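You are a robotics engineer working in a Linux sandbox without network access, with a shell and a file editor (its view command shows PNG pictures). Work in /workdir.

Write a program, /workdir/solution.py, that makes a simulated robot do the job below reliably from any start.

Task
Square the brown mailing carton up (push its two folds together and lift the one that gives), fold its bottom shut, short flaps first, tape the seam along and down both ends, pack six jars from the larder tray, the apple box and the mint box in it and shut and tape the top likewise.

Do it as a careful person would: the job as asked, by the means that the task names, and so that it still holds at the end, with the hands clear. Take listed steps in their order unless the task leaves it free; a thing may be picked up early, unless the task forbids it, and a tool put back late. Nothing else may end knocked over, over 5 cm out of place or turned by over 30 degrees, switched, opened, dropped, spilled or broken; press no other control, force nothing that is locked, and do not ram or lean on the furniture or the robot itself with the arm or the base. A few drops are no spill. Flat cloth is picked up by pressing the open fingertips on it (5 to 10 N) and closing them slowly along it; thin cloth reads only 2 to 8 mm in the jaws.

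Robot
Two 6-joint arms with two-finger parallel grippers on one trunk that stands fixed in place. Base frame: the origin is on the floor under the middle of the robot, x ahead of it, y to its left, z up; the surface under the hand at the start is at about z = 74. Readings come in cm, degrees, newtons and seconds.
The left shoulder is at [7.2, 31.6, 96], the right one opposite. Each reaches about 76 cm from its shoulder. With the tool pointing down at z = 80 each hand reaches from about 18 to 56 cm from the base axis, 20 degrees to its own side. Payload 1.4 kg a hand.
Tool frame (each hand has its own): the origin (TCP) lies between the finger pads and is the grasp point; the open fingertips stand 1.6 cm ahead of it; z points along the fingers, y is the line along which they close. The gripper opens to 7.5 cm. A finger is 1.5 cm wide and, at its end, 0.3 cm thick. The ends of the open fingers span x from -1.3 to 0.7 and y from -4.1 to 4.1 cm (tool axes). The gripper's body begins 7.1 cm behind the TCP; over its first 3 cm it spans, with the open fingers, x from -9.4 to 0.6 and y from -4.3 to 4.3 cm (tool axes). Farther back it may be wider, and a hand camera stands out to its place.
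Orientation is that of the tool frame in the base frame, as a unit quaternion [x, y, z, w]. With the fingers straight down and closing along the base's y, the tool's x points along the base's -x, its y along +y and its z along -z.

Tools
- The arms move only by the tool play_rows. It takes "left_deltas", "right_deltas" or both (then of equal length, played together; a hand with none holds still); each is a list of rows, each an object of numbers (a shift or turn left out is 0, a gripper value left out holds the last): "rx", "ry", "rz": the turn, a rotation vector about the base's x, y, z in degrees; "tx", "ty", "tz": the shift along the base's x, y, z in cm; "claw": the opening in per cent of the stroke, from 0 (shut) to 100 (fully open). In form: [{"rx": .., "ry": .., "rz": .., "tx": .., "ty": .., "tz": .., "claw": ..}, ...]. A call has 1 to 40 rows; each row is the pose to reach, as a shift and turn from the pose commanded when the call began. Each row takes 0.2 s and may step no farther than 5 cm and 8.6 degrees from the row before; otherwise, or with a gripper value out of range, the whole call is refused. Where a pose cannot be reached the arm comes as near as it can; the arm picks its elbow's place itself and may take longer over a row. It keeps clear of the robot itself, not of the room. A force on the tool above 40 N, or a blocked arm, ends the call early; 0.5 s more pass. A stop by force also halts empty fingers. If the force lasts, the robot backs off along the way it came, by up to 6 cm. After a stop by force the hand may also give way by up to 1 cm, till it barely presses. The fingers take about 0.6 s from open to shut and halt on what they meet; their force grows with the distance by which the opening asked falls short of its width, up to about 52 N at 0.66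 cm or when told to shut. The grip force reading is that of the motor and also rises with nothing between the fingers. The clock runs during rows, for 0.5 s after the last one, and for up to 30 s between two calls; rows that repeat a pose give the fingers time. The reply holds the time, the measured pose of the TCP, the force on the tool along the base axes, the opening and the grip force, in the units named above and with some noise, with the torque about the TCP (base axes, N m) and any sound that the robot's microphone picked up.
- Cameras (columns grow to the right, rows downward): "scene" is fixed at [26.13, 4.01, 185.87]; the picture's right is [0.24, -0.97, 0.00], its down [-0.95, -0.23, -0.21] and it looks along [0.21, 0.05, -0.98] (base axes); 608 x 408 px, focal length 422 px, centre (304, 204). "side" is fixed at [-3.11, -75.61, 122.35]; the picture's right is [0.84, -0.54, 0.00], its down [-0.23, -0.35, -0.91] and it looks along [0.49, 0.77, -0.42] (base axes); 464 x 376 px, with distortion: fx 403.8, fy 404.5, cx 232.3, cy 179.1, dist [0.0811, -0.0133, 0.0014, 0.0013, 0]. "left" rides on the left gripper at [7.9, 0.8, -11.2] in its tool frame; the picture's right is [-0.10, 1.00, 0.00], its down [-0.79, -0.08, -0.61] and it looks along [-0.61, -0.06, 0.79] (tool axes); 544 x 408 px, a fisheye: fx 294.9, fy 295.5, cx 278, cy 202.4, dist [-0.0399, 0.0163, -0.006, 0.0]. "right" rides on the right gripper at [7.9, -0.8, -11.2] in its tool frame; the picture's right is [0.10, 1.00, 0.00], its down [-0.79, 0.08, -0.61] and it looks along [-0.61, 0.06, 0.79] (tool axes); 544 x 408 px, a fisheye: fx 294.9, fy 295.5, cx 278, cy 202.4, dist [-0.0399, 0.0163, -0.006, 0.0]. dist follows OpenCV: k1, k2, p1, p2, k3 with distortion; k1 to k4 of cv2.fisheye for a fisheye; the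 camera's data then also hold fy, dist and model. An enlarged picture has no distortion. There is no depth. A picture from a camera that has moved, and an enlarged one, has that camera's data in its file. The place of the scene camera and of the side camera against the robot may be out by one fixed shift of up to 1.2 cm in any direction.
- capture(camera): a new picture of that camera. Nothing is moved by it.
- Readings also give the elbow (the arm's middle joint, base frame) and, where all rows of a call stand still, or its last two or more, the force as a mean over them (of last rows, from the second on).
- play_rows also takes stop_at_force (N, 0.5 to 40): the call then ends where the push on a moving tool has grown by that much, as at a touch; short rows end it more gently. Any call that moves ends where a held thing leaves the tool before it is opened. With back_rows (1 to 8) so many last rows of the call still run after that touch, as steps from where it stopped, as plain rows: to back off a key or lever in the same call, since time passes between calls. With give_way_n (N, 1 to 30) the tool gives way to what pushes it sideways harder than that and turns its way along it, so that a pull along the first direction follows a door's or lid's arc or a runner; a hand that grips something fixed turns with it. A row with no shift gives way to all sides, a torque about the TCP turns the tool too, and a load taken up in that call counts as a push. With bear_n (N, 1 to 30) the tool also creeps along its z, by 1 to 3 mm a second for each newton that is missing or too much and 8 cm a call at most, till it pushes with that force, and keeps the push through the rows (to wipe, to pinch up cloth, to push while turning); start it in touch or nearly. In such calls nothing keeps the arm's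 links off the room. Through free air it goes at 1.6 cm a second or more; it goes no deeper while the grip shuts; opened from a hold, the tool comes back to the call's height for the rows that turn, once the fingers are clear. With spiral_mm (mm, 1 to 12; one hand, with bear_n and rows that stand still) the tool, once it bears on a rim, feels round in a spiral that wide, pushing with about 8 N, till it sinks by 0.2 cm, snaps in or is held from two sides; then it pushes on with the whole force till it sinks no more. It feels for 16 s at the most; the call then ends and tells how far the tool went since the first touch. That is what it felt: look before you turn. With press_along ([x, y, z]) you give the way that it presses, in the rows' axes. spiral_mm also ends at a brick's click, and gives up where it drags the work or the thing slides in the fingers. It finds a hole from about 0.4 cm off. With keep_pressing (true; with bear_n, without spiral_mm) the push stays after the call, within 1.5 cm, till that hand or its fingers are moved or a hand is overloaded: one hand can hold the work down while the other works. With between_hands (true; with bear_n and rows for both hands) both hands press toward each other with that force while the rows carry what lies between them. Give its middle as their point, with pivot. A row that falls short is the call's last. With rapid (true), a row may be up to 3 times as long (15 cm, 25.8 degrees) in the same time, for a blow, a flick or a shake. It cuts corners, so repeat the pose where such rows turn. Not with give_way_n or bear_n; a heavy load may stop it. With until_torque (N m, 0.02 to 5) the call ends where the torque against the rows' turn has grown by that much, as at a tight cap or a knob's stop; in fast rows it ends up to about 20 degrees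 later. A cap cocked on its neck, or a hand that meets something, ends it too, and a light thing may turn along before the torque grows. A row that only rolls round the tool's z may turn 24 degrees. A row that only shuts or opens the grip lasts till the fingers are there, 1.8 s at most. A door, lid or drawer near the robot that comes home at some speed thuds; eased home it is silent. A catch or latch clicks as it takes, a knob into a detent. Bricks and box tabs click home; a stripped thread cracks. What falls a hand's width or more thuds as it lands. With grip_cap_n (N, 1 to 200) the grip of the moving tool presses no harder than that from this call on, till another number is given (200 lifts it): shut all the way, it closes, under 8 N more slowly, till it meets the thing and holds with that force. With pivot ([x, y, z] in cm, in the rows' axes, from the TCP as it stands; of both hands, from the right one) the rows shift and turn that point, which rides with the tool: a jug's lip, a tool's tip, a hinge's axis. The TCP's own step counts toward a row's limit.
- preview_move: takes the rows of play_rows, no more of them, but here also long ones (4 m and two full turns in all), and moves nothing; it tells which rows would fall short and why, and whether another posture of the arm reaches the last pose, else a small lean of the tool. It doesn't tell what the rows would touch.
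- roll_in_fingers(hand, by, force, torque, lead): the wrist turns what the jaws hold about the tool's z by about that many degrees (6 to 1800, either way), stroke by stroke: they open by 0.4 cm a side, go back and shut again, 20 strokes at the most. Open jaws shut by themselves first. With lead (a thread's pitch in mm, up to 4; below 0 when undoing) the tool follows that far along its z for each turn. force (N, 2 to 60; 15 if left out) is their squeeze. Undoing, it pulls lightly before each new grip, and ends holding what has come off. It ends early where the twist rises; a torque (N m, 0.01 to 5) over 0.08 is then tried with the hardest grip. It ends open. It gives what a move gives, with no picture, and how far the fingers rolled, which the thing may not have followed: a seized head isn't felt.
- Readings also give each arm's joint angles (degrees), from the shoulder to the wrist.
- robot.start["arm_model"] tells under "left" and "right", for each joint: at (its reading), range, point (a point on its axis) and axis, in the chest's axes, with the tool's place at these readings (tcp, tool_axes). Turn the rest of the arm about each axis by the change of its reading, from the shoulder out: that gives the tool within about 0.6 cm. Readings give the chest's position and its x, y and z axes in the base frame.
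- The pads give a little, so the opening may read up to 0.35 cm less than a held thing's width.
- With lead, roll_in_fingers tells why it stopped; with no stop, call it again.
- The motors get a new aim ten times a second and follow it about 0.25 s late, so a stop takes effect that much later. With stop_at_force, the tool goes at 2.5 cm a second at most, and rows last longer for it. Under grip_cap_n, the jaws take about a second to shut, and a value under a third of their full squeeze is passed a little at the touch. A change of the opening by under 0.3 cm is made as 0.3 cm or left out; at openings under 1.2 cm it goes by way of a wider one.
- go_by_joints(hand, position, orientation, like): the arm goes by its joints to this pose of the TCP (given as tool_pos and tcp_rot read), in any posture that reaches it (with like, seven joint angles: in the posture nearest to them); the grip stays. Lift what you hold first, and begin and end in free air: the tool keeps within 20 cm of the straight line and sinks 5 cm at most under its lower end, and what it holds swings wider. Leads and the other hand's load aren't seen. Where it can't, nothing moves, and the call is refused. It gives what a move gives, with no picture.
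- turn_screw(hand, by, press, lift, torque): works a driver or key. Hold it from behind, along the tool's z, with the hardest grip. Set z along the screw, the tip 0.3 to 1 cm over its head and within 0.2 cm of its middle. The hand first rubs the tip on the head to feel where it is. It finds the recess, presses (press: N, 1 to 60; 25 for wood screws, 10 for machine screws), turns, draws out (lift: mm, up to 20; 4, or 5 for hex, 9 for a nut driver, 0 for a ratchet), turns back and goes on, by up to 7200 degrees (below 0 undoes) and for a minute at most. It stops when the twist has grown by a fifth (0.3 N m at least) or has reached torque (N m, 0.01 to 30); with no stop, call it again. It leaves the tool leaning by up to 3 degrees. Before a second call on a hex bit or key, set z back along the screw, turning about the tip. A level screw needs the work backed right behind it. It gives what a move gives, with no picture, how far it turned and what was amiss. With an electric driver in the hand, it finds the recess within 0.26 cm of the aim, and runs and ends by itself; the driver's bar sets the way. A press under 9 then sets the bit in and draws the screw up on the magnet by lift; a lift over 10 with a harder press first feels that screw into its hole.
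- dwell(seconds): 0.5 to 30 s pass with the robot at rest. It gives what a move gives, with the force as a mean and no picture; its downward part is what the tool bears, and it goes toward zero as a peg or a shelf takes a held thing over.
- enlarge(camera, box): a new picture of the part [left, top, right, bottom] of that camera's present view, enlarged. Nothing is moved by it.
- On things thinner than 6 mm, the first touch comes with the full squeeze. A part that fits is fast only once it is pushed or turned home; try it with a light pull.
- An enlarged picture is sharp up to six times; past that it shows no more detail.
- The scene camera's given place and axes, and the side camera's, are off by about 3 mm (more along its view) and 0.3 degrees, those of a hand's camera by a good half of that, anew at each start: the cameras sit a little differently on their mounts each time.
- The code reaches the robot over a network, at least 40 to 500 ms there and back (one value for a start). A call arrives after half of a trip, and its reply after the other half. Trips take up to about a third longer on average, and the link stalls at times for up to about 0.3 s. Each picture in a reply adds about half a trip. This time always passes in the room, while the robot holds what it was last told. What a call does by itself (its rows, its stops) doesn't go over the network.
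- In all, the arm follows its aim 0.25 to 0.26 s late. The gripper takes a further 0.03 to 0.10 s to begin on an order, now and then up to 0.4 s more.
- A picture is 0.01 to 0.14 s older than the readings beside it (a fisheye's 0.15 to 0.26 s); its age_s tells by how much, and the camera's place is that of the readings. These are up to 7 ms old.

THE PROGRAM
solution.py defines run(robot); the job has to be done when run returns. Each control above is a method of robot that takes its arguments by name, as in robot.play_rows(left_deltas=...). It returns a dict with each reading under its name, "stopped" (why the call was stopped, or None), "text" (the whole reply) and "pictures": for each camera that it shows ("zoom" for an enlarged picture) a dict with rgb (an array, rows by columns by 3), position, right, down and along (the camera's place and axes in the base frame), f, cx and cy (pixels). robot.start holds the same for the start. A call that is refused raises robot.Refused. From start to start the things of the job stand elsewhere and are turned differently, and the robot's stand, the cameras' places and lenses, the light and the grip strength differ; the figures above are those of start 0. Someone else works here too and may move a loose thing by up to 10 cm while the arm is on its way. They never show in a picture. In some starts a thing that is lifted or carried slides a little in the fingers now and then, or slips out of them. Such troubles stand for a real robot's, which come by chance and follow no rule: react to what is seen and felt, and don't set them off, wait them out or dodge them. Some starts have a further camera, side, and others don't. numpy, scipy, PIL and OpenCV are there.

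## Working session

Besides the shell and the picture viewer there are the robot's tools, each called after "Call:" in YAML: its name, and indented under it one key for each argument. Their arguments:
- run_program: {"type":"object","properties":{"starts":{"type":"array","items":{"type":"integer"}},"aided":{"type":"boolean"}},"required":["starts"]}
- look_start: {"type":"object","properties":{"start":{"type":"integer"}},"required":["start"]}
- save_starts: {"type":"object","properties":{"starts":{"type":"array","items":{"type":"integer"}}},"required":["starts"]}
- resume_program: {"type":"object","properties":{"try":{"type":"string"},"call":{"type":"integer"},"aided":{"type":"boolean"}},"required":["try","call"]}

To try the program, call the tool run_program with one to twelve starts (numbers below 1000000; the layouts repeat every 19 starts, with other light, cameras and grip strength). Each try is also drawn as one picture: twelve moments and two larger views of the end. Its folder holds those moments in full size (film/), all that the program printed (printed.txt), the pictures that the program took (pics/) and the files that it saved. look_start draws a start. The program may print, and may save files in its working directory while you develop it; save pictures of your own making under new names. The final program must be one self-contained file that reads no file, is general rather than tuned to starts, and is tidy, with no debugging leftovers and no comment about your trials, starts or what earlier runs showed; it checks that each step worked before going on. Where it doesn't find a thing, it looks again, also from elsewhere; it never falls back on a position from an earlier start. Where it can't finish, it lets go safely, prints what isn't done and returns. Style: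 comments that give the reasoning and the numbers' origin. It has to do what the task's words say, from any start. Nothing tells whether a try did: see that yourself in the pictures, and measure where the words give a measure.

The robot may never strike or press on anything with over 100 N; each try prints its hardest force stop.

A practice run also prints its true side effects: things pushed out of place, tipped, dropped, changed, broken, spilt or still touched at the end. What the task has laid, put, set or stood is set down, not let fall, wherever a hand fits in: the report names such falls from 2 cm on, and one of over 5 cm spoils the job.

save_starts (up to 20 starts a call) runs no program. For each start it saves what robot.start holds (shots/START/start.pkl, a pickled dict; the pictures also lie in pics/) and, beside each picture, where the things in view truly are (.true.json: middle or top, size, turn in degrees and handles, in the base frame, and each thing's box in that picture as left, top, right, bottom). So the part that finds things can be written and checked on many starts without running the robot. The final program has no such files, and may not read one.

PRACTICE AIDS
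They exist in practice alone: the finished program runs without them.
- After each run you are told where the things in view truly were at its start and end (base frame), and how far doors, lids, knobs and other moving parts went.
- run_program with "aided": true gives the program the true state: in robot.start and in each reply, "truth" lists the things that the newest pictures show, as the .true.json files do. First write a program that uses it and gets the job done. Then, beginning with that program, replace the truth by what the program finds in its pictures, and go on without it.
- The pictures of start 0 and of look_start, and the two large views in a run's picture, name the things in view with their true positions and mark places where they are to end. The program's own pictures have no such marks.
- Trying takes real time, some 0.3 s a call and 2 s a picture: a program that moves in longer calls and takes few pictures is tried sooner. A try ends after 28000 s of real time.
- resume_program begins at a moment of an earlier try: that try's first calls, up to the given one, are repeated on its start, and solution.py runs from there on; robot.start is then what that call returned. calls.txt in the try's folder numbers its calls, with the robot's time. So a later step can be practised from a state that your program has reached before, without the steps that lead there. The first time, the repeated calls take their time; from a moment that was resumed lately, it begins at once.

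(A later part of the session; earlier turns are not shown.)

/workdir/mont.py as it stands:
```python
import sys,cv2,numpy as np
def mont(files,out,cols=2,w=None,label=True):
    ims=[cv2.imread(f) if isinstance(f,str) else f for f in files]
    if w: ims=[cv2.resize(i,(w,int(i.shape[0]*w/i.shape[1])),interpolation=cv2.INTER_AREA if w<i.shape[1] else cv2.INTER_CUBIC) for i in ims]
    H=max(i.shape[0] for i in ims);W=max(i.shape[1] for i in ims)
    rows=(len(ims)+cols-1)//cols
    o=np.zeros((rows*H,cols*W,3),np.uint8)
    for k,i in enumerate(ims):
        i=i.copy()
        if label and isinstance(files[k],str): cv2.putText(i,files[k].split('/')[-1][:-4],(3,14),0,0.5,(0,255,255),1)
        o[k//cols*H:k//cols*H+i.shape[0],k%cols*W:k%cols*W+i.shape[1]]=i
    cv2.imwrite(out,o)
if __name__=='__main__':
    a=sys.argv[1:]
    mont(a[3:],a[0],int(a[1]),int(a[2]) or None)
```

```bash
cd /workdir && grep -n "^=====\|MISHAP" runs/108_start306/log.txt | head -30; grep -B14 -A3 "416\] row" runs/108_start306/log.txt | cut -c1-260; for s in 304 313 321; do echo "=== $s"; grep -A400 "MISHAP dropped" runs/108_start$s/log.txt | grep -v "^ \[" | head -45 | cut -c1-230; done
```

```text
2:===== 0 look the bench over call 0 t 0
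5:===== 1 find room to work in call 41 t 47
9:===== 2 move the tape gun aside call 42 t 52
14:===== 3 square the carton up call 56 t 76
24:===== 4 stand it bottom up call 106 t 172
28:===== 5 fold the bottom shut call 117 t 209
46:===== 6 tape the bottom call 160 t 301
52:[171] 323s MISHAP dropped
129:===== 7 turn the carton over call 358 t 650
137:===== 8 pack jar 1 call 394 t 735
146:===== 9 pack jar 2 call 411 t 763
150:[416] 771s MISHAP an arm ran into something
161:===== 10 pack jar 3 call 440 t 810
170:===== 11 pack jar 4 call 457 t 839
179:===== 12 pack jar 5 call 474 t 869
188:===== 13 pack jar 6 call 491 t 899
197:===== 14 pack the apple box call 508 t 932
208:===== 15 pack the mint box call 528 t 969
234:===== 16 fold the top shut call 575 t 1052
253:===== 17 tape the top call 621 t 1148
259:[632] 1170s MISHAP dropped
306:===== 18 put the tape gun back call 714 t 1342
=== 304
[161] 320s MISHAP dropped
[166] 331s C S at (43.2 -5.4 134) moved [0.7 1.2 0. ] 2 s 53/0.35 A [90, 90, 52, 52] sk -2 | err [ 0.2 -0.4] 0 A [None, 89, None, 53] sk -2 bad 0.1
[175] 339s askew 62 [ 70.6 -33.7  79.3] [ 0.35 -0.94  0.  ]
[175] 339s fits tape gun [(62.39, [71.8, -35.5, 79.6])]
[175] 339s search tape gun F scene moved [ 15.8 -17.3] up [ 0.4 -0.9  0. ] 
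[182] 339s fits apple box [(0.77, [40.4, -38.7, 77.6]), (0.34, [42.7, -4.7, 95.1]), (0.44, [41.7, -39.7, 75.7]), (0.67, [40.5, -39.6, 76.8])]
[182] 339s search apple box F scene moved [-0. -0.] up [0. 0. 1.] | true [ 39.9 -37.9  77.6] yaw -88 tilt 0 err [ 0.5 -0.8  0. ]
[189] 339s fits mint box [(0.63, [54.9, -39.9, 77.6]), (0.31, [54.4, -41.2, 75.7]), (0.55, [55.3, -40.7, 76.8])]
[189] 339s search mint box F scene moved [-0.   0.1] up [0. 0. 1.] | true [ 54.3 -39.2  77.6] yaw -67 tilt 0 err [ 0.7 -0.8  0. ]
[189] 339s right gun [ 70.63 -33.72  79.34] [ 0.35 -0.94  0.  ]
[189] 339s shift tape gun 0 -inf None
[189] 339s drag tape gun right [ 70.63 -33.72  84.69] [-17.39   4.66   0.  ] [ 0.64 -0.   -0.77] 2.3
[208] 377s askew 99 [ 64.3 -33.9  76.6] [ 0.02 -0.03 -1.  ]
[208] 377s fits tape gun [(99.39, [63.0, -35.6, 76.6])]
[208] 377s search tape gun F scene moved [ 7.6 -5.1] up [ 0. -0. -1.] 
[208] 377s right gun [ 64.32 -33.92  76.62] [ 0.02 -0.03 -1.  ]
[208] 377s shift tape gun 0 -inf None
[208] 377s drag tape gun right [ 64.32 -33.92  79.7 ] [0. 6. 0.] [ 0.34 -0.   -0.94] 5.53
[227] 406s askew 85 [ 64.  -27.7  76.7] [ 0.05 -0.01 -1.  ]
[227] 406s fits tape gun [(84.51, [63.5, -29.8, 76.6])]
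[227] 406s search tape gun F scene moved [ 1.2 -0.1] up [ 0. -0. -1.] 
[227] 406s right gun [ 64.03 -27.71  76.69] [ 0.05 -0.01 -1.  ]
[227] 406s shift tape gun 0 -inf None
[227] 406s drag tape gun right [ 64.03 -27.71  79.85] [-5.8   1.55  0.  ] [ 0.34 -0.   -0.94] 2.75
[246] 437s askew 69 [ 56.9 -26.6  76.7] [ 0.03 -0.04 -1.  ]
[246] 437s fits tape gun [(69.5, [56.5, -28.8, 76.7])]
[246] 437s search tape gun F scene moved [-1.1 -0.5] up [ 0. -0. -1.] 
[246] 437s right gun [ 56.91 -26.65  76.7 ] [ 0.03 -0.04 -1.  ]
[246] 437s shift tape gun 0 -inf None
[246] 437s drag tape gun right [ 56.91 -26.65  79.89] [ 1.55 -5.8   0.  ] [ 0.09 -0.15 -0.98] 2.32
[265] 464s askew 89 [ 59.4 -34.4  76.8] [ 0.   -0.07 -1.  ]
[265] 464s fits tape gun [(89.09, [58.9, -36.5, 76.8])]
[265] 464s search tape gun F scene moved [ 0.7 -2. ] up [ 0.  -0.1 -1. ] 
[265] 464s right gun [ 59.42 -34.43  76.78] [ 0.   -0.07 -1.  ]
[265] 464s shift tape gun 2 0.9 ('right', array([ 47. , -31.5,  81.4]), array([-0.8, -0.7,  0. ]))
[286] 505s askew 50 [ 46.3 -32.3  79.6] [-0.74 -0.66  0.12]
[286] 505s fits tape gun [(50.5, [46.0, -31.8, 81.7])]
[286] 505s search tape gun F scene moved [-1.3 -0.4] up [-0.7 -0.7  0.1] | true [ 44.9 -30.   82.7] yaw -80 tilt 90 err [ 0.9 -0.7  0.1]
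[286] 505s right gun [ 46.3  -32.32  79.6 ] [-0.74 -0.66  0.12]
[286] 505s shift tape gun 11 0.85 ('right', array([ 57.6, -20.4,  79.8]), array([ 0.3, -0.7,  0.6]))
[302] 529s askew 51 [ 46.1 -32.4  79.6] [-0.75 -0.65  0.11]
[302] 529s fits tape gun [(50.8, [45.9, -31.9, 81.7])]
[302] 529s search tape gun F scene moved [-0.1 -0.1] up [-0.7 -0.7  0.1] | true [ 44.9 -30.   82.7] yaw -80 tilt 90 err [ 0.7 -0.8  0.1]
[308] 543s MISHAP cannot get hold of the tape gun
[311] 548s C S at (43.2 -5.4 134) moved [ 0.1 -0.   0. ] -0 s 53/0.34 A [90, 90, 52, 52] sk -2 | err [ 0.2 -0.5] 0 A [None, 89, None, 53] sk -2 bad 0.0
=== 313
[194] 413s MISHAP dropped
[199] 425s C S at (43.9 -11.6 133) moved [0.4 0.1 0. ] 0 s 49/0.30 A [90, 90, 52, 52] sk -4 | err [-0.2 -0.3] -0 A [89, 89, 53, 53] sk -2 bad 0.0
[208] 433s askew 39 [ 71.  -40.6  79.3] [ 0.35 -0.94  0.  ]
[208] 433s fits tape gun [(38.57, [72.8, -41.7, 79.6])]
[208] 433s search tape gun F scene moved [ 17.8 -16.5] up [ 0.4 -0.9  0. ] 
[215] 433s fits apple box [(0.83, [52.3, -45.3, 77.6]), (0.45, [53.6, -46.1, 75.7]), (0.68, [52.5, -46.1, 76.8])]
[215] 433s search apple box F scene moved [ 0. -0.] up [0. 0. 1.] | true [ 52.3 -44.7  77.6] yaw -84 tilt 0 err [-0.  -0.5  0. ]
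[222] 433s fits mint box [(0.42, [68.3, -46.2, 77.6])]
[222] 433s search mint box F scene moved [ 0.6 -0.8] up [0. 0. 1.] | true [ 68.3 -45.7  77.6] yaw -111 tilt 0 err [-0.  -0.4  0. ]
[222] 433s right gun [ 71.01 -40.58  79.34] [ 0.35 -0.94  0.  ]
[222] 433s shift tape gun 0 -inf None
[222] 433s drag tape gun right [ 71.01 -40.58  84.69] [-12.12   7.     0.  ] [ 0.64 -0.   -0.77] 3.5
[240] 468s askew 32 [ 73.9 -42.2  79.3] [ 0.35 -0.94  0.  ]
[240] 468s fits tape gun [(31.88, [75.7, -43.3, 79.6])]
[240] 468s search tape gun F scene moved [15.  -8.6] up [ 0.4 -0.9  0. ] 
[240] 468s right gun [ 73.89 -42.22  79.34] [ 0.35 -0.94  0.  ]
[240] 468s shift tape gun 0 -inf None
[240] 468s drag tape gun right [ 73.89 -42.22  84.69] [-15.59   9.     0.  ] [ 0.77 -0.   -0.64] 2.8
[262] 502s askew 12 [ 84.1 -51.9  78.5] [-0.29 -0.2  -0.94]
[262] 502s fits tape gun []
[262] 502s search tape gun F scene NONE 
[265] 510s askew 41 [ 77.7 -42.6  79.7] [-0.6  -0.77 -0.21]
[265] 510s fits tape gun [(40.95, [76.9, -42.1, 81.7])]
[265] 510s search tape gun F fisheye moved [14.1 -6.6] up [-0.6 -0.8 -0.2] 
[265] 510s right gun [ 77.74 -42.58  79.73] [-0.6  -0.77 -0.21]
[265] 510s shift tape gun 1 -42.25 ('right', array([ 44.7, -39.9,  79.6]), array([ 0.4, -0.9,  0. ]))
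[265] 510s drag tape gun right [ 77.74 -42.58  85.57] [-12.73  12.73   0.  ] [ 0.87 -0.   -0.5 ] 0.09
[265] 510s MISHAP the tape gun is out of reach
[267] 531s C S at (43.9 -11.6 133) moved [-0.  0.  0.] 0 s 50/0.30 A [90, 90, 52, 52] sk -4 | err [-0.2 -0.4] -0 A [89, 89, None, 53] sk -2 bad 0.0
[267] 531s right gun [ 77.74 -42.58  79.73] [-0.6  -0.77 -0.21]
[267] 531s shift tape gun 1 -42.25 ('right', array([ 44.7, -39.9,  79.6]), array([ 0.4, -0.9,  0. ]))
[267] 531s drag tape gun right [ 77.74 -42.58  85.57] [-12.73  12.73   0.  ] [ 0.87 -0.   -0.5 ] 0.09
[267] 531s MISHAP the tape gun is out of reach
[268] 531s C S at (43.9 -11.6 133) moved [0. 0. 0.] 0 s 50/0.30 A [90, 90, 52, 52] sk -4 | err [-0.2 -0.4] -0 A [89, 89, None, 53] sk -2 bad 0.0
[268] 531s right gun [ 77.74 -42.58  79.73] [-0.6  -0.77 -0.21]
[268] 531s shift tape gun 1 -42.25 ('right', array([ 44.7, -39.9,  79.6]), array([ 0.4, -0.9,  0. ]))
[268] 531s drag tape gun right [ 77.74 -42.58  85.57] [-12.73  12.73   0.  ] [ 0.87 -0.   -0.5 ] 0.09
[268] 531s MISHAP the tape gun is out of reach
[269] 531s C S at (43.9 -11.6 133) moved [ 0. -0.  0.] -0 s 50/0.30 A [90, 90, 52, 52] sk -4 | err [-0.2 -0.4] -0 A [89, 89, None, 53] sk -2 bad 0.0
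[269] 531s right gun [ 77.74 -42.58  79.73] [-0.6  -0.77 -0.21]
[269] 531s shift tape gun 1 -42.25 ('right', array([ 44.7, -39.9,  79.6]), array([ 0.4, -0.9,  0. ]))
[269] 531s drag tape gun right [ 77.74 -42.58  85.57] [-12.73  12.73   0.  ] [ 0.87 -0.   -0.5 ] 0.09
[269] 531s MISHAP the tape gun is out of reach
[270] 531s C S at (43.9 -11.6 133) moved [-0. -0.  0.] 0 s 50/0.30 A [90, 90, 52, 52] sk -4 | err [-0.2 -0.4] -0 A [89, 89, None, 53] sk -2 bad 0.0
[270] 531s right gun [ 77.74 -42.58  79.73] [-0.6  -0.77 -0.21]
=== 321
[160] 315s MISHAP dropped
[165] 327s C S at (39.7 -4.2 142) moved [4.5 0.1 0. ] 8 s 53/0.28 A [90, 90, 52, 52] sk -2 | err [-0.1  0. ] -0 A [None, 88, None, 52] sk -1 bad 0.0
[174] 335s askew 151 [72.5 -3.6 77. ] [-0.02 -0.03  1.  ]
[174] 335s fits tape gun [(0.67, [73.7, -5.3, 76.9])]
[174] 335s search tape gun F scene moved [18.1 14.6] up [0. 0. 1.] 
[181] 335s fits apple box [(0.74, [47.5, -45.1, 77.6]), (0.32, [47.8, -46.2, 75.7]), (0.45, [47.6, -45.4, 76.8])]
[181] 335s search apple box F scene moved [-0. -0.] up [0. 0. 1.] | true [ 47.5 -44.7  77.6] yaw -105 tilt 0 err [ 0.  -0.4  0. ]
[188] 335s fits mint box [(0.71, [57.6, -43.6, 77.6]), (0.35, [57.3, -45.9, 75.7]), (0.63, [57.8, -44.1, 76.8])]
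[188] 335s search mint box F scene moved [ 0. -0.] up [0. 0. 1.] | true [ 57.5 -43.2  77.6] yaw -77 tilt 0 err [ 0.1 -0.4  0. ]
[188] 335s right gun [72.43 -3.55 76.9 ] [0. 0. 1.]
[188] 335s shift tape gun 0 -inf None
[188] 335s drag tape gun right [72.43 -3.55 79.8 ] [-15.59  -9.     0.  ] [ 0.66  0.38 -0.64] -0.02
[188] 335s MISHAP the tape gun is out of reach
[191] 354s C S at (39.7 -4.2 143) moved [ 0. -0.  0.] 0 s 53/0.28 A [90, 90, 52, 52] sk -2 | err [-0.1  0. ] 0 A [88, 88, None, 52] sk -1 bad 0.0
[191] 354s right gun [72.43 -3.55 76.9 ] [0. 0. 1.]
[191] 354s shift tape gun 0 -inf None
[191] 354s drag tape gun right [72.43 -3.55 79.8 ] [-15.59  -9.     0.  ] [ 0.66  0.38 -0.64] -0.01
[191] 354s MISHAP the tape gun is out of reach
[192] 354s C S at (39.7 -4.2 143) moved [ 0. -0.  0.] -0 s 53/0.28 A [90, 90, 52, 52] sk -2 | err [-0.1  0. ] 0 A [88, 88, None, 52] sk -1 bad 0.0
[192] 354s right gun [72.43 -3.55 76.9 ] [0. 0. 1.]
[192] 354s shift tape gun 0 -inf None
[192] 354s drag tape gun right [72.43 -3.55 79.8 ] [-15.59  -9.     0.  ] [ 0.66  0.38 -0.64] -0.01
[192] 354s MISHAP the tape gun is out of reach
[193] 354s C S at (39.7 -4.2 143) moved [-0. -0.  0.] 0 s 54/0.29 A [90, 90, 52, 52] sk -2 | err [-0.1  0. ] 0 A [88, 88, None, 52] sk -1 bad 0.0
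[193] 354s right gun [72.43 -3.55 76.9 ] [0. 0. 1.]
[193] 354s shift tape gun 0 -inf None
[193] 354s drag tape gun right [72.43 -3.55 79.8 ] [-15.59  -9.     0.  ] [ 0.66  0.38 -0.64] -0.01
[193] 354s MISHAP the tape gun is out of reach
[194] 354s C S at (39.7 -4.2 143) moved [-0.  0.  0.] 0 s 54/0.29 A [90, 90, 52, 52] sk -2 | err [-0.1  0. ] 0 A [88, 88, None, 52] sk -1 bad 0.0
[194] 354s right gun [72.43 -3.55 76.9 ] [0. 0. 1.]
[194] 354s shift tape gun 0 -inf None
[194] 354s drag tape gun right [72.43 -3.55 79.8 ] [-15.59  -9.     0.  ] [ 0.66  0.38 -0.64] -0.02
[194] 354s MISHAP the tape gun is out of reach
[195] 354s C S at (39.7 -4.2 143) moved [ 0. -0.  0.] -0 s 53/0.28 A [90, 90, 52, 52] sk -2 | err [-0.1  0. ] 0 A [88, 88, None, 52] sk -1 bad 0.0
[195] 354s right gun [72.43 -3.55 76.9 ] [0. 0. 1.]
[195] 354s shift tape gun 0 -inf None
[195] 354s drag tape gun right [72.43 -3.55 79.8 ] [-15.59  -9.     0.  ] [ 0.66  0.38 -0.64] -0.01
[195] 354s MISHAP the tape gun is out of reach
[196] 354s C S at (39.7 -4.2 143) moved [ 0. -0.  0.] 0 s 53/0.28 A [90, 90, 52, 52] sk -2 | err [-0.1  0. ] 0 A [88, 88, None, 52] sk -1 bad 0.0
[196] 354s right gun [72.43 -3.55 76.9 ] [0. 0. 1.]
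[196] 354s shift tape gun 0 -inf None
[196] 354s drag tape gun right [72.43 -3.55 79.8 ] [-15.59  -9.     0.  ] [ 0.66  0.38 -0.64] -0.01
[196] 354s MISHAP the tape gun is out of reach
[197] 354s C S at (39.7 -4.2 143) moved [-0. -0.  0.] -0 s 54/0.29 A [90, 90, 52, 52] sk -2 | err [-0.1  0. ] 0 A [88, 88, None, 52] sk -1 bad 0.0
[197] 354s right gun [72.43 -3.55 76.9 ] [0. 0. 1.]
```

```bash
cd /workdir && fs=""; for s in 304 309 310 313 319 321; do f=$(ls runs/108_start$s/pics/*_scene.png | sed -n 4p); cp $f /tmp/s$s.png; fs="$fs /tmp/s$s.png"; echo $f; done; python3 mont.py v.png 3 620 $fs; cat exp/x.py
```

```text
runs/108_start304/pics/202_scene.png
runs/108_start309/pics/204_scene.png
runs/108_start310/pics/194_scene.png
runs/108_start313/pics/238_scene.png
runs/108_start319/pics/1012_scene.png
runs/108_start321/pics/202_scene.png
DROP=[None]
_play3=Rig.play
def _dropping(self,tracks,**o):
    if DROP[0] is not None and self.right.jaws and 'right' in tracks:
        n=len(tracks['right'])
        if DROP[0]>=n: DROP[0]-=n
        else:
            k=DROP[0]; DROP[0]=None; self.right.jaws=0
            t=tracks['right'][:k+2]; g=t[k][0]@TAPE_GRIP.inv(); print('DROP at hub',g(HUB).round(0),'x',g.R[:,0].round(1),'z',g.R[:,2].round(1))
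            try: _play3(self,{'right':t[:k]+[(p,60,f) for p,c,f in t[k:]]},**o)
            except Failed: pass
            self.right.carry(); self.call('dwell',seconds=1)
            raise Failed('dropped')
    return _play3(self,tracks,**o)
Rig.play=_dropping
PLAN={}
_fg,_ls=Job.fetch_gun,Job.lay_strip
def _fg2(self,gun):
    todo=PLAN[self.carton.height]
    if todo and todo[0]!='begin': DROP[0]=todo.pop(0)
    try: _fg(self,gun)
    finally: DROP[0]=None
def _ls2(self):
    todo=PLAN[self.carton.height]
    if todo and todo[0]=='begin': todo.pop(0); DROP[0]=4
    _ls(self)
Job.fetch_gun,Job.lay_strip=_fg2,_ls2
def run(robot):
    rng=np.random.default_rng(int(robot.start['pictures']['scene']['rgb'].sum())%100000)
    PLAN[ON_FLAPS]=['begin',int(rng.integers(16,32))]; PLAN[ON_BOTTOM]=[['begin',int(rng.integers(16,30))][int(rng.integers(2))]]
    print('PLAN',PLAN); resume(robot,99)
```

View /workdir/v.png

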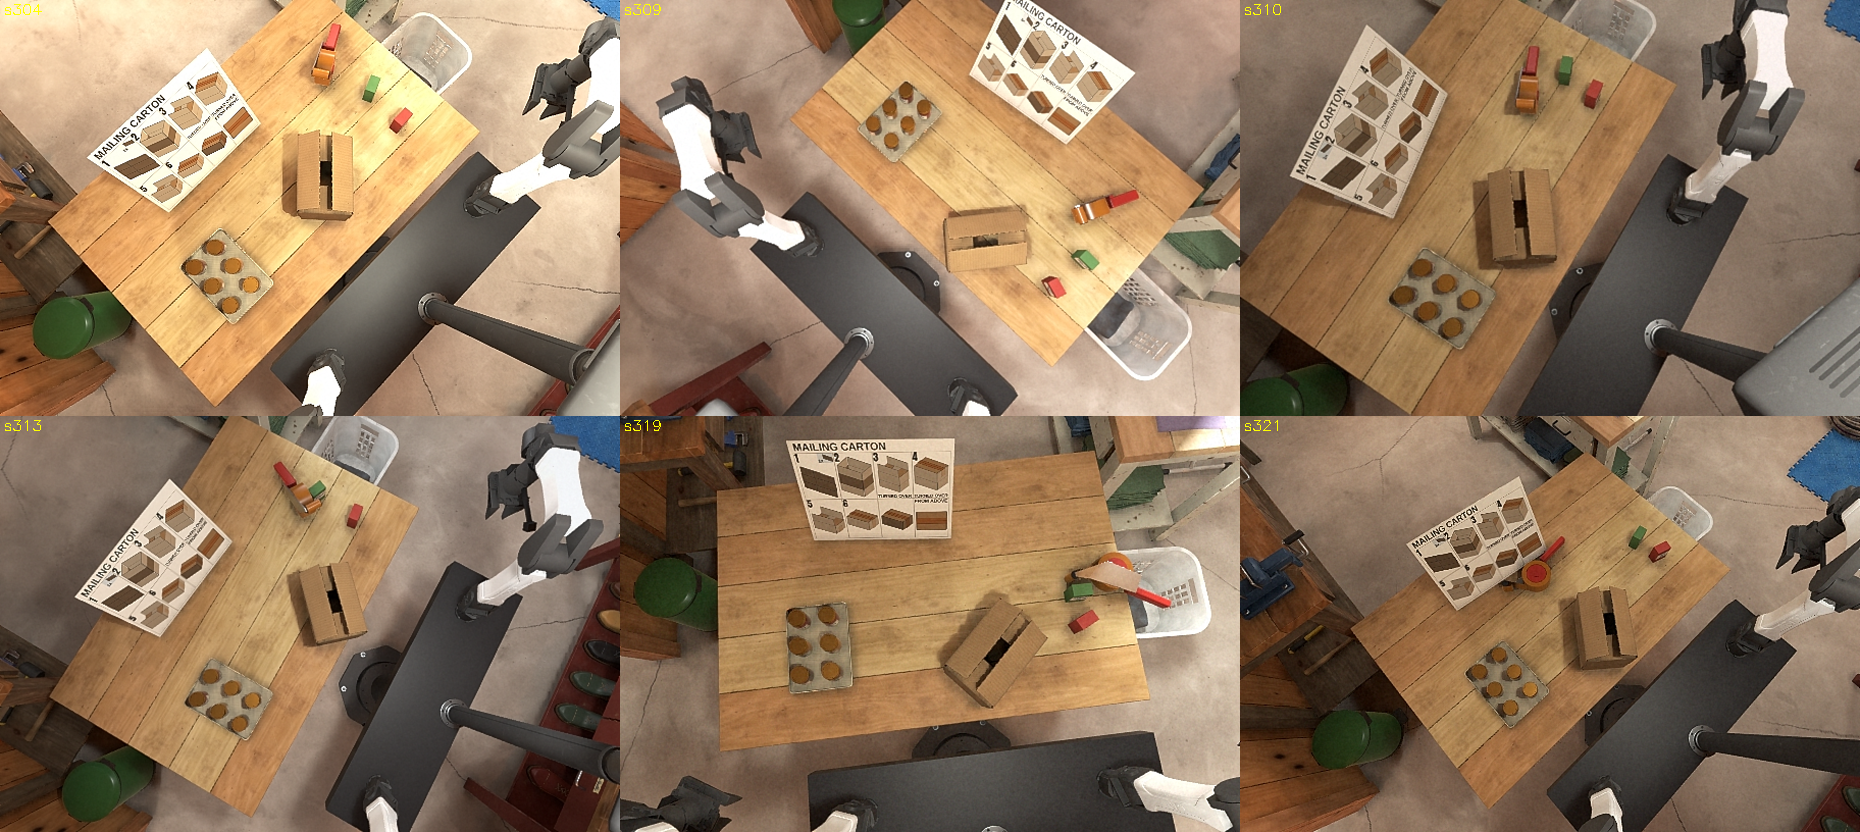

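```bash
cd /workdir && sed -n 137,161p runs/108_start306/log.txt | cut -c1-330; grep -n "^41[2-8]\b\|^ *41[2-8][ .:]" runs/108_start306/calls.txt | cut -c1-300; echo; awk -F'[][]' '$2>=286 && $2<=345' runs/108_start304/log.txt | cut -c1-250 | head -40; sed -n 287,310p runs/108_start304/calls.txt | cut -c1-220; echo; grep "shift\|drag\|search tape\|MISHAP\|^ \[" runs/108_start310/log.txt | cut -c1-200 | head -70
```

```text
===== 8 pack jar 1 call 394 t 735
[396] 737s fits jar 3 [(0.77, [41.9, 30.7, 77.7])]
[396] 737s search jar 3  fisheye moved [ 0.3 -0.1] up [0. 0. 1.] | true [41.8 30.9 77.7] yaw -99 tilt 0 err [ 0.2 -0.2  0. ]
[401] 743s C U at (40.2 -2.2 130) moved [-0.  0.  0.] -0 s 30/0.20 A [0, 0, 0, 0] sk 0 | err [ 0.1 -0.3] 1 A [1, None, 0, None] sk 3 bad 0.0
[410] 762s fits jar 3 [(0.5, [33.7, -2.1, 78.0])]
[410] 762s search jar 3  fisheye moved [-0.1 -0.1] up [-0.  0.  1.] | true [33.7 -1.7 78. ] yaw -50 tilt 0 err [ 0.1 -0.4  0. ]
[410] 762s packed jar 3 [-0.08 -0.1   0.  ] 1.0
[410] 762s    true place off [ 0.34 -0.11] z 4.0 tilt 0
CHECKPOINT 8 call 411 time 763.2
===== 9 pack jar 2 call 411 t 763
[413] 767s fits jar 1 [(0.74, [41.6, 22.1, 77.7])]
[413] 767s search jar 1  fisheye moved [-0.  -0.2] up [0. 0. 1.] | true [41.8 22.5 77.7] yaw -90 tilt 0 err [-0.1 -0.4  0. ]
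  [416] play_rows STOPPED: stopped in row 1 (left hand): the force on the tool passed its limit at 40 N (the readings
[416] 771s MISHAP an arm ran into something
[423] 780s C U at (40.1 -2.2 130) moved [0. 0. 0.] 0 s 28/0.19 A [0, 0, 0, 0] sk 0 | err [ 0.1 -0.3] 1 A [1, 1, None, 0] sk 2 bad 0.0
[423] 780s right gun [ 34.78 -43.64  76.9 ] [0. 0. 1.]
[425] 784s fits jar 1 [(0.76, [42.0, 22.0, 77.7])]
[425] 784s search jar 1  fisheye moved [ 0.3 -0.1] up [0. 0. 1.] | true [41.8 22.2 77.7] yaw -90 tilt 0 err [ 0.2 -0.2  0. ]
[430] 791s C U at (40.1 -2.2 130) moved [-0.  0.  0.] 0 s 28/0.19 A [0, 0, 0, 0] sk 0 | err [ 0.  -0.3] 1 A [1, None, 0, None] sk 3 bad 0.0
[439] 809s fits jar 1 [(0.39, [34.8, 3.8, 78.0])]
[439] 809s search jar 1  fisheye moved [0.  0.2] up [-0. -0.  1.] | true [34.9  4.4 78. ] yaw -151 tilt 0 err [-0.  -0.6  0. ]
[439] 809s packed jar 1 [0.01 0.21 0.  ] 1.0
[439] 809s    true place off [ 0.6  -0.59] z 4.0 tilt 0
CHECKPOINT 9 call 440 time 810.4
===== 10 pack jar 3 call 440 t 810
412:412 767.0 s play_rows
413:413 767.1 s capture
414:414 768.1 s play_rows
415:415 770.3 s play_rows
416:416 771.4 s play_rows
417:417 772.5 s play_rows
418:418 773.9 s play_rows

[286] 505s askew 50 [ 46.3 -32.3  79.6] [-0.74 -0.66  0.12]
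[286] 505s fits tape gun [(50.5, [46.0, -31.8, 81.7])]
[286] 505s search tape gun F scene moved [-1.3 -0.4] up [-0.7 -0.7  0.1] | true [ 44.9 -30.   82.7] yaw -80 tilt 90 err [ 0.9 -0.7  0.1]
[286] 505s right gun [ 46.3  -32.32  79.6 ] [-0.74 -0.66  0.12]
[286] 505s shift tape gun 11 0.85 ('right', array([ 57.6, -20.4,  79.8]), array([ 0.3, -0.7,  0.6]))
[302] 529s askew 51 [ 46.1 -32.4  79.6] [-0.75 -0.65  0.11]
[302] 529s fits tape gun [(50.8, [45.9, -31.9, 81.7])]
[302] 529s search tape gun F scene moved [-0.1 -0.1] up [-0.7 -0.7  0.1] | true [ 44.9 -30.   82.7] yaw -80 tilt 90 err [ 0.7 -0.8  0.1]
[308] 543s MISHAP cannot get hold of the tape gun
[311] 548s C S at (43.2 -5.4 134) moved [ 0.1 -0.   0. ] -0 s 53/0.34 A [90, 90, 52, 52] sk -2 | err [ 0.2 -0.5] 0 A [None, 89, None, 53] sk -2 bad 0.0
[320] 554s askew 51 [ 46.3 -32.2  79.6] [-0.75 -0.65  0.11]
[320] 554s fits tape gun [(50.75, [46.0, -31.8, 81.7])]
[320] 554s search tape gun F scene moved [0.1 0.1] up [-0.7 -0.7  0.1] | true [ 45.  -30.   82.7] yaw -80 tilt 90 err [ 0.7 -0.7  0.1]
[327] 554s fits apple box [(0.69, [40.4, -38.7, 77.6]), (0.33, [42.6, -4.7, 95.1]), (0.47, [41.6, -39.7, 75.7]), (0.58, [40.5, -38.7, 76.8])]
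[327] 554s search apple box F scene moved [0.1 0. ] up [0. 0. 1.] | true [ 39.9 -37.9  77.6] yaw -88 tilt 0 err [ 0.6 -0.8  0. ]
[334] 554s fits mint box [(0.53, [53.5, -40.8, 77.6]), (0.45, [53.9, -41.6, 76.8])]
[334] 554s search mint box F scene moved [-1.4 -0.9] up [0. 0. 1.] | true [ 53.  -40.   77.6] yaw -70 tilt 0 err [ 0.6 -0.8  0. ]
[334] 554s right gun [ 46.27 -32.25  79.58] [-0.75 -0.65  0.11]
[334] 554s shift tape gun 11 0.89 ('right', array([ 57.6, -20.4,  79.8]), array([ 0.3, -0.7,  0.6]))
287 514.1 s play_rows
288 517.1 s play_rows
289 518.2 s play_rows
290 520.4 s play_rows
291 521.8 s play_rows
292 523.0 s play_rows
293 524.3 s play_rows
294 526.4 s play_rows
295 529.4 s play_rows
296 529.5 s capture
297 529.6 s enlarge
298 529.7 s enlarge
299 529.8 s enlarge
300 529.9 s enlarge
301 530.0 s enlarge
302 530.1 s enlarge
303 535.9 s play_rows
304 536.9 s play_rows
305 539.0 s play_rows
306 540.4 s play_rows
307 541.6 s play_rows
308 543.0 s play_rows
309 546.3 s play_rows
310 548.3 s play_rows

[42] 86s shift tape gun 4 1.22 ('right', array([ 30.7, -46.7,  76.9]), array([0., 0., 1.]))
[45] 91s search tape gun  fisheye moved [0.3 0.2] up [0. 0. 1.] | true [ 56.1 -33.9  76.9] yaw -3 tilt 0 err [0.5 0.  0. ]
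[144] 327s search tape gun  fisheye moved [ 0.1 -0.2] up [0. 0. 1.] | true [ 29.2 -47.6  76.9] yaw 30 tilt 0 err [0.1 0.  0. ]
[153] 346s MISHAP dropped
[167] 367s search tape gun F scene moved [ 10.3 -20.9] up [ 0.4 -0.9  0. ] 
[181] 367s shift tape gun 0 -inf None
[181] 367s drag tape gun right [ 59.55 -41.02  84.69] [-9.9  9.9  0. ] [ 0.34 -0.   -0.94] 3.21
[201] 414s search tape gun F scene moved [-2.5 -7.2] up [ 0. -0. -1.] | true [ 48.8 -41.4  76.7] yaw 84 tilt 175 err [ 0.1 -0.2 -0.1]
[201] 414s shift tape gun 0 -inf None
[201] 414s drag tape gun right [ 50.22 -38.16  79.57] [-17.39   4.66   0.  ] [ 0.  0. -1.] 3.75
[220] 446s search tape gun F scene moved [0.2 0.6] up [-0.1 -0.1 -1. ] | true [ 31.7 -36.3  76.9] yaw 143 tilt 180 err [ 0.  -0.   0.4]
[220] 446s shift tape gun 9 1.66 ('right', array([ 36.4, -45.6,  79.8]), array([ 0.3, -0.7,  0.6]))
[236] 474s search tape gun F scene moved [ 0.4 -1. ] up [ 0.  0. -1.] | true [ 31.9 -37.1  76.7] yaw 142 tilt 176 err [ 0.2 -0.3 -0.1]
[236] 474s shift tape gun 2 0.62 ('right', array([ 33.5, -57. ,  81.4]), array([-0.8, -0.7,  0. ]))
[257] 520s search tape gun F scene moved [-0.3  0.1] up [-0.8 -0.7  0. ] | true [ 34.7 -57.1  82.7] yaw 177 tilt 90 err [-0.3  0.2 -0.1]
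[257] 520s shift tape gun 10 1.6 ('right', array([ 45.3, -36.2,  78.3]), array([ 0.1, -0.4,  0.9]))
[278] 568s search tape gun F scene moved [-8.9  5.5] up [0. 0. 1.] | true [ 37.3 -29.   76.9] yaw -138 tilt 0 err [-0.  -0.3  0. ]
[278] 568s shift tape gun 0 -inf None
[278] 568s drag tape gun right [ 35.2  -32.34  79.8 ] [ -4.66 -17.39   0.  ] [ 0.  0. -1.] 4.19
[298] 601s search tape gun F scene moved [ 0.3 -1.1] up [0. 0. 1.] | true [ 33.  -47.5  76.9] yaw -138 tilt 0 err [-0.1 -0.2  0. ]
[304] 624s search tape gun  fisheye moved [-0.1 -0. ] up [0. 0. 1.] | true [ 33.  -47.5  76.9] yaw -138 tilt 0 err [-0.2 -0.3  0. ]
[310] 640s MISHAP dropped
[324] 661s search tape gun F scene moved [-2.4 -0.6] up [ 0.4 -0.9  0. ] 
[338] 661s shift tape gun 3 1.43 ('right', array([ 39.7, -29.8,  78.3]), array([ 0.1, -0.4,  0.9]))
[354] 700s search tape gun F scene moved [0.  0.2] up [ 0.4 -0.9  0. ] 
[360] 718s MISHAP cannot get hold of the tape gun
[372] 732s search tape gun F scene moved [ 0.1 -0.3] up [ 0.4 -0.9  0. ] 
[386] 732s shift tape gun 4 1.88 ('right', array([ 39.7, -29.8,  78.3]), array([ 0.1, -0.4,  0.9]))
[402] 772s search tape gun F scene moved [-0.1  0.1] up [ 0.4 -0.9  0. ] 
[408] 791s MISHAP cannot get hold of the tape gun
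[420] 804s search tape gun F scene moved [-0.1 -0.1] up [ 0.4 -0.9  0. ] 
[434] 804s shift tape gun 4 1.82 ('right', array([ 39.7, -29.8,  78.3]), array([ 0.1, -0.4,  0.9]))
[450] 846s search tape gun F scene moved [0.1 0.1] up [ 0.4 -0.9  0. ] 
[456] 865s MISHAP cannot get hold of the tape gun
[468] 879s search tape gun F scene moved [ 0.1 -0.1] up [ 0.4 -0.9  0. ] 
[482] 879s shift tape gun 4 1.93 ('right', array([ 39.7, -29.8,  78.3]), array([ 0.1, -0.4,  0.9]))
[498] 919s search tape gun F scene moved [-0.   0.1] up [ 0.4 -0.9  0. ] 
[504] 938s MISHAP cannot get hold of the tape gun
[516] 952s search tape gun F scene moved [-0. -0.] up [ 0.4 -0.9  0. ] 
[530] 952s shift tape gun 4 1.96 ('right', array([ 39.7, -29.8,  78.3]), array([ 0.1, -0.4,  0.9]))
[546] 992s search tape gun F scene moved [ 0.1 -0. ] up [ 0.4 -0.9  0. ] 
[552] 1010s MISHAP cannot get hold of the tape gun
[564] 1024s search tape gun F scene moved [-0.1 -0.1] up [ 0.4 -0.9  0. ] 
[578] 1024s shift tape gun 4 1.83 ('right', array([ 39.7, -29.8,  78.3]), array([ 0.1, -0.4,  0.9]))
[594] 1064s search tape gun F scene moved [-0.  0.] up [ 0.4 -0.9  0. ] 
[600] 1083s MISHAP cannot get hold of the tape gun
[612] 1097s search tape gun F scene moved [-0.   0.1] up [ 0.4 -0.9  0. ] 
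[626] 1097s shift tape gun 4 1.93 ('right', array([ 39.7, -29.8,  78.3]), array([ 0.1, -0.4,  0.9]))
[642] 1137s search tape gun F scene moved [ 0.1 -0. ] up [ 0.4 -0.9  0. ] 
[648] 1156s MISHAP cannot get hold of the tape gun
[660] 1169s search tape gun F scene moved [-0. -0.] up [ 0.4 -0.9  0. ] 
[674] 1169s shift tape gun 4 1.91 ('right', array([ 39.7, -29.8,  78.3]), array([ 0.1, -0.4,  0.9]))
[690] 1208s search tape gun F scene moved [-0.1  0. ] up [ 0.4 -0.9  0. ] 
[696] 1227s MISHAP cannot get hold of the tape gun
[710] 1241s search tape gun F scene moved [0.1 0. ] up [ 0.4 -0.9  0. ] 
[724] 1241s shift tape gun 4 1.98 ('right', array([ 39.7, -29.8,  78.3]), array([ 0.1, -0.4,  0.9]))
[740] 1281s search tape gun F scene moved [-0.1 -0.1] up [ 0.4 -0.9  0. ] 
[746] 1300s MISHAP cannot get hold of the tape gun
[746] 1300s shift tape gun 4 -inf None
[746] 1300s drag tape gun right [ 50.64 -26.35  84.69] [-4.24 -4.24  0.  ] [ 0.  0. -1.] 2.47
[768] 1329s search tape gun F scene moved [-0.6  2.5] up [-0.8 -0.7  0. ] | true [ 48.  -31.4  82.7] yaw 157 tilt 90 err [-0.5  0.1 -0.1]
[768] 1329s shift tape gun 7 -10.0 ('right', array([ 41. , -30. ,  76.9]), array([0., 0., 1.]))
[768] 1329s drag tape gun right [ 45.93 -30.65  84.7 ] [6. 0. 0.] [ 0.66 -0.38 -0.64] 2.0
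[789] 1361s search tape gun F scene moved [ 3.1 -3.6] up [ 0.4 -0.9  0. ] 
[789] 1361s shift tape gun 2 -inf None
[789] 1361s drag tape gun right [ 53.03 -33.89  84.69] [-12.12   7.     0.  ] [ 0.15 -0.09 -0.98] 2.2
[809] 1392s search tape gun F scene moved [14.5 -7.4] up [ 0.4 -0.9  0. ] 
[809] 1392s shift tape gun 1 -inf None
[809] 1392s drag tape gun right [ 55.37 -34.44  84.69] [-15.59   9.     0.  ] [ 0.15 -0.09 -0.98] 2.22
[829] 1425s search tape gun F scene moved [17.1 -9.7] up [ 0.4 -0.9  0. ] 
```

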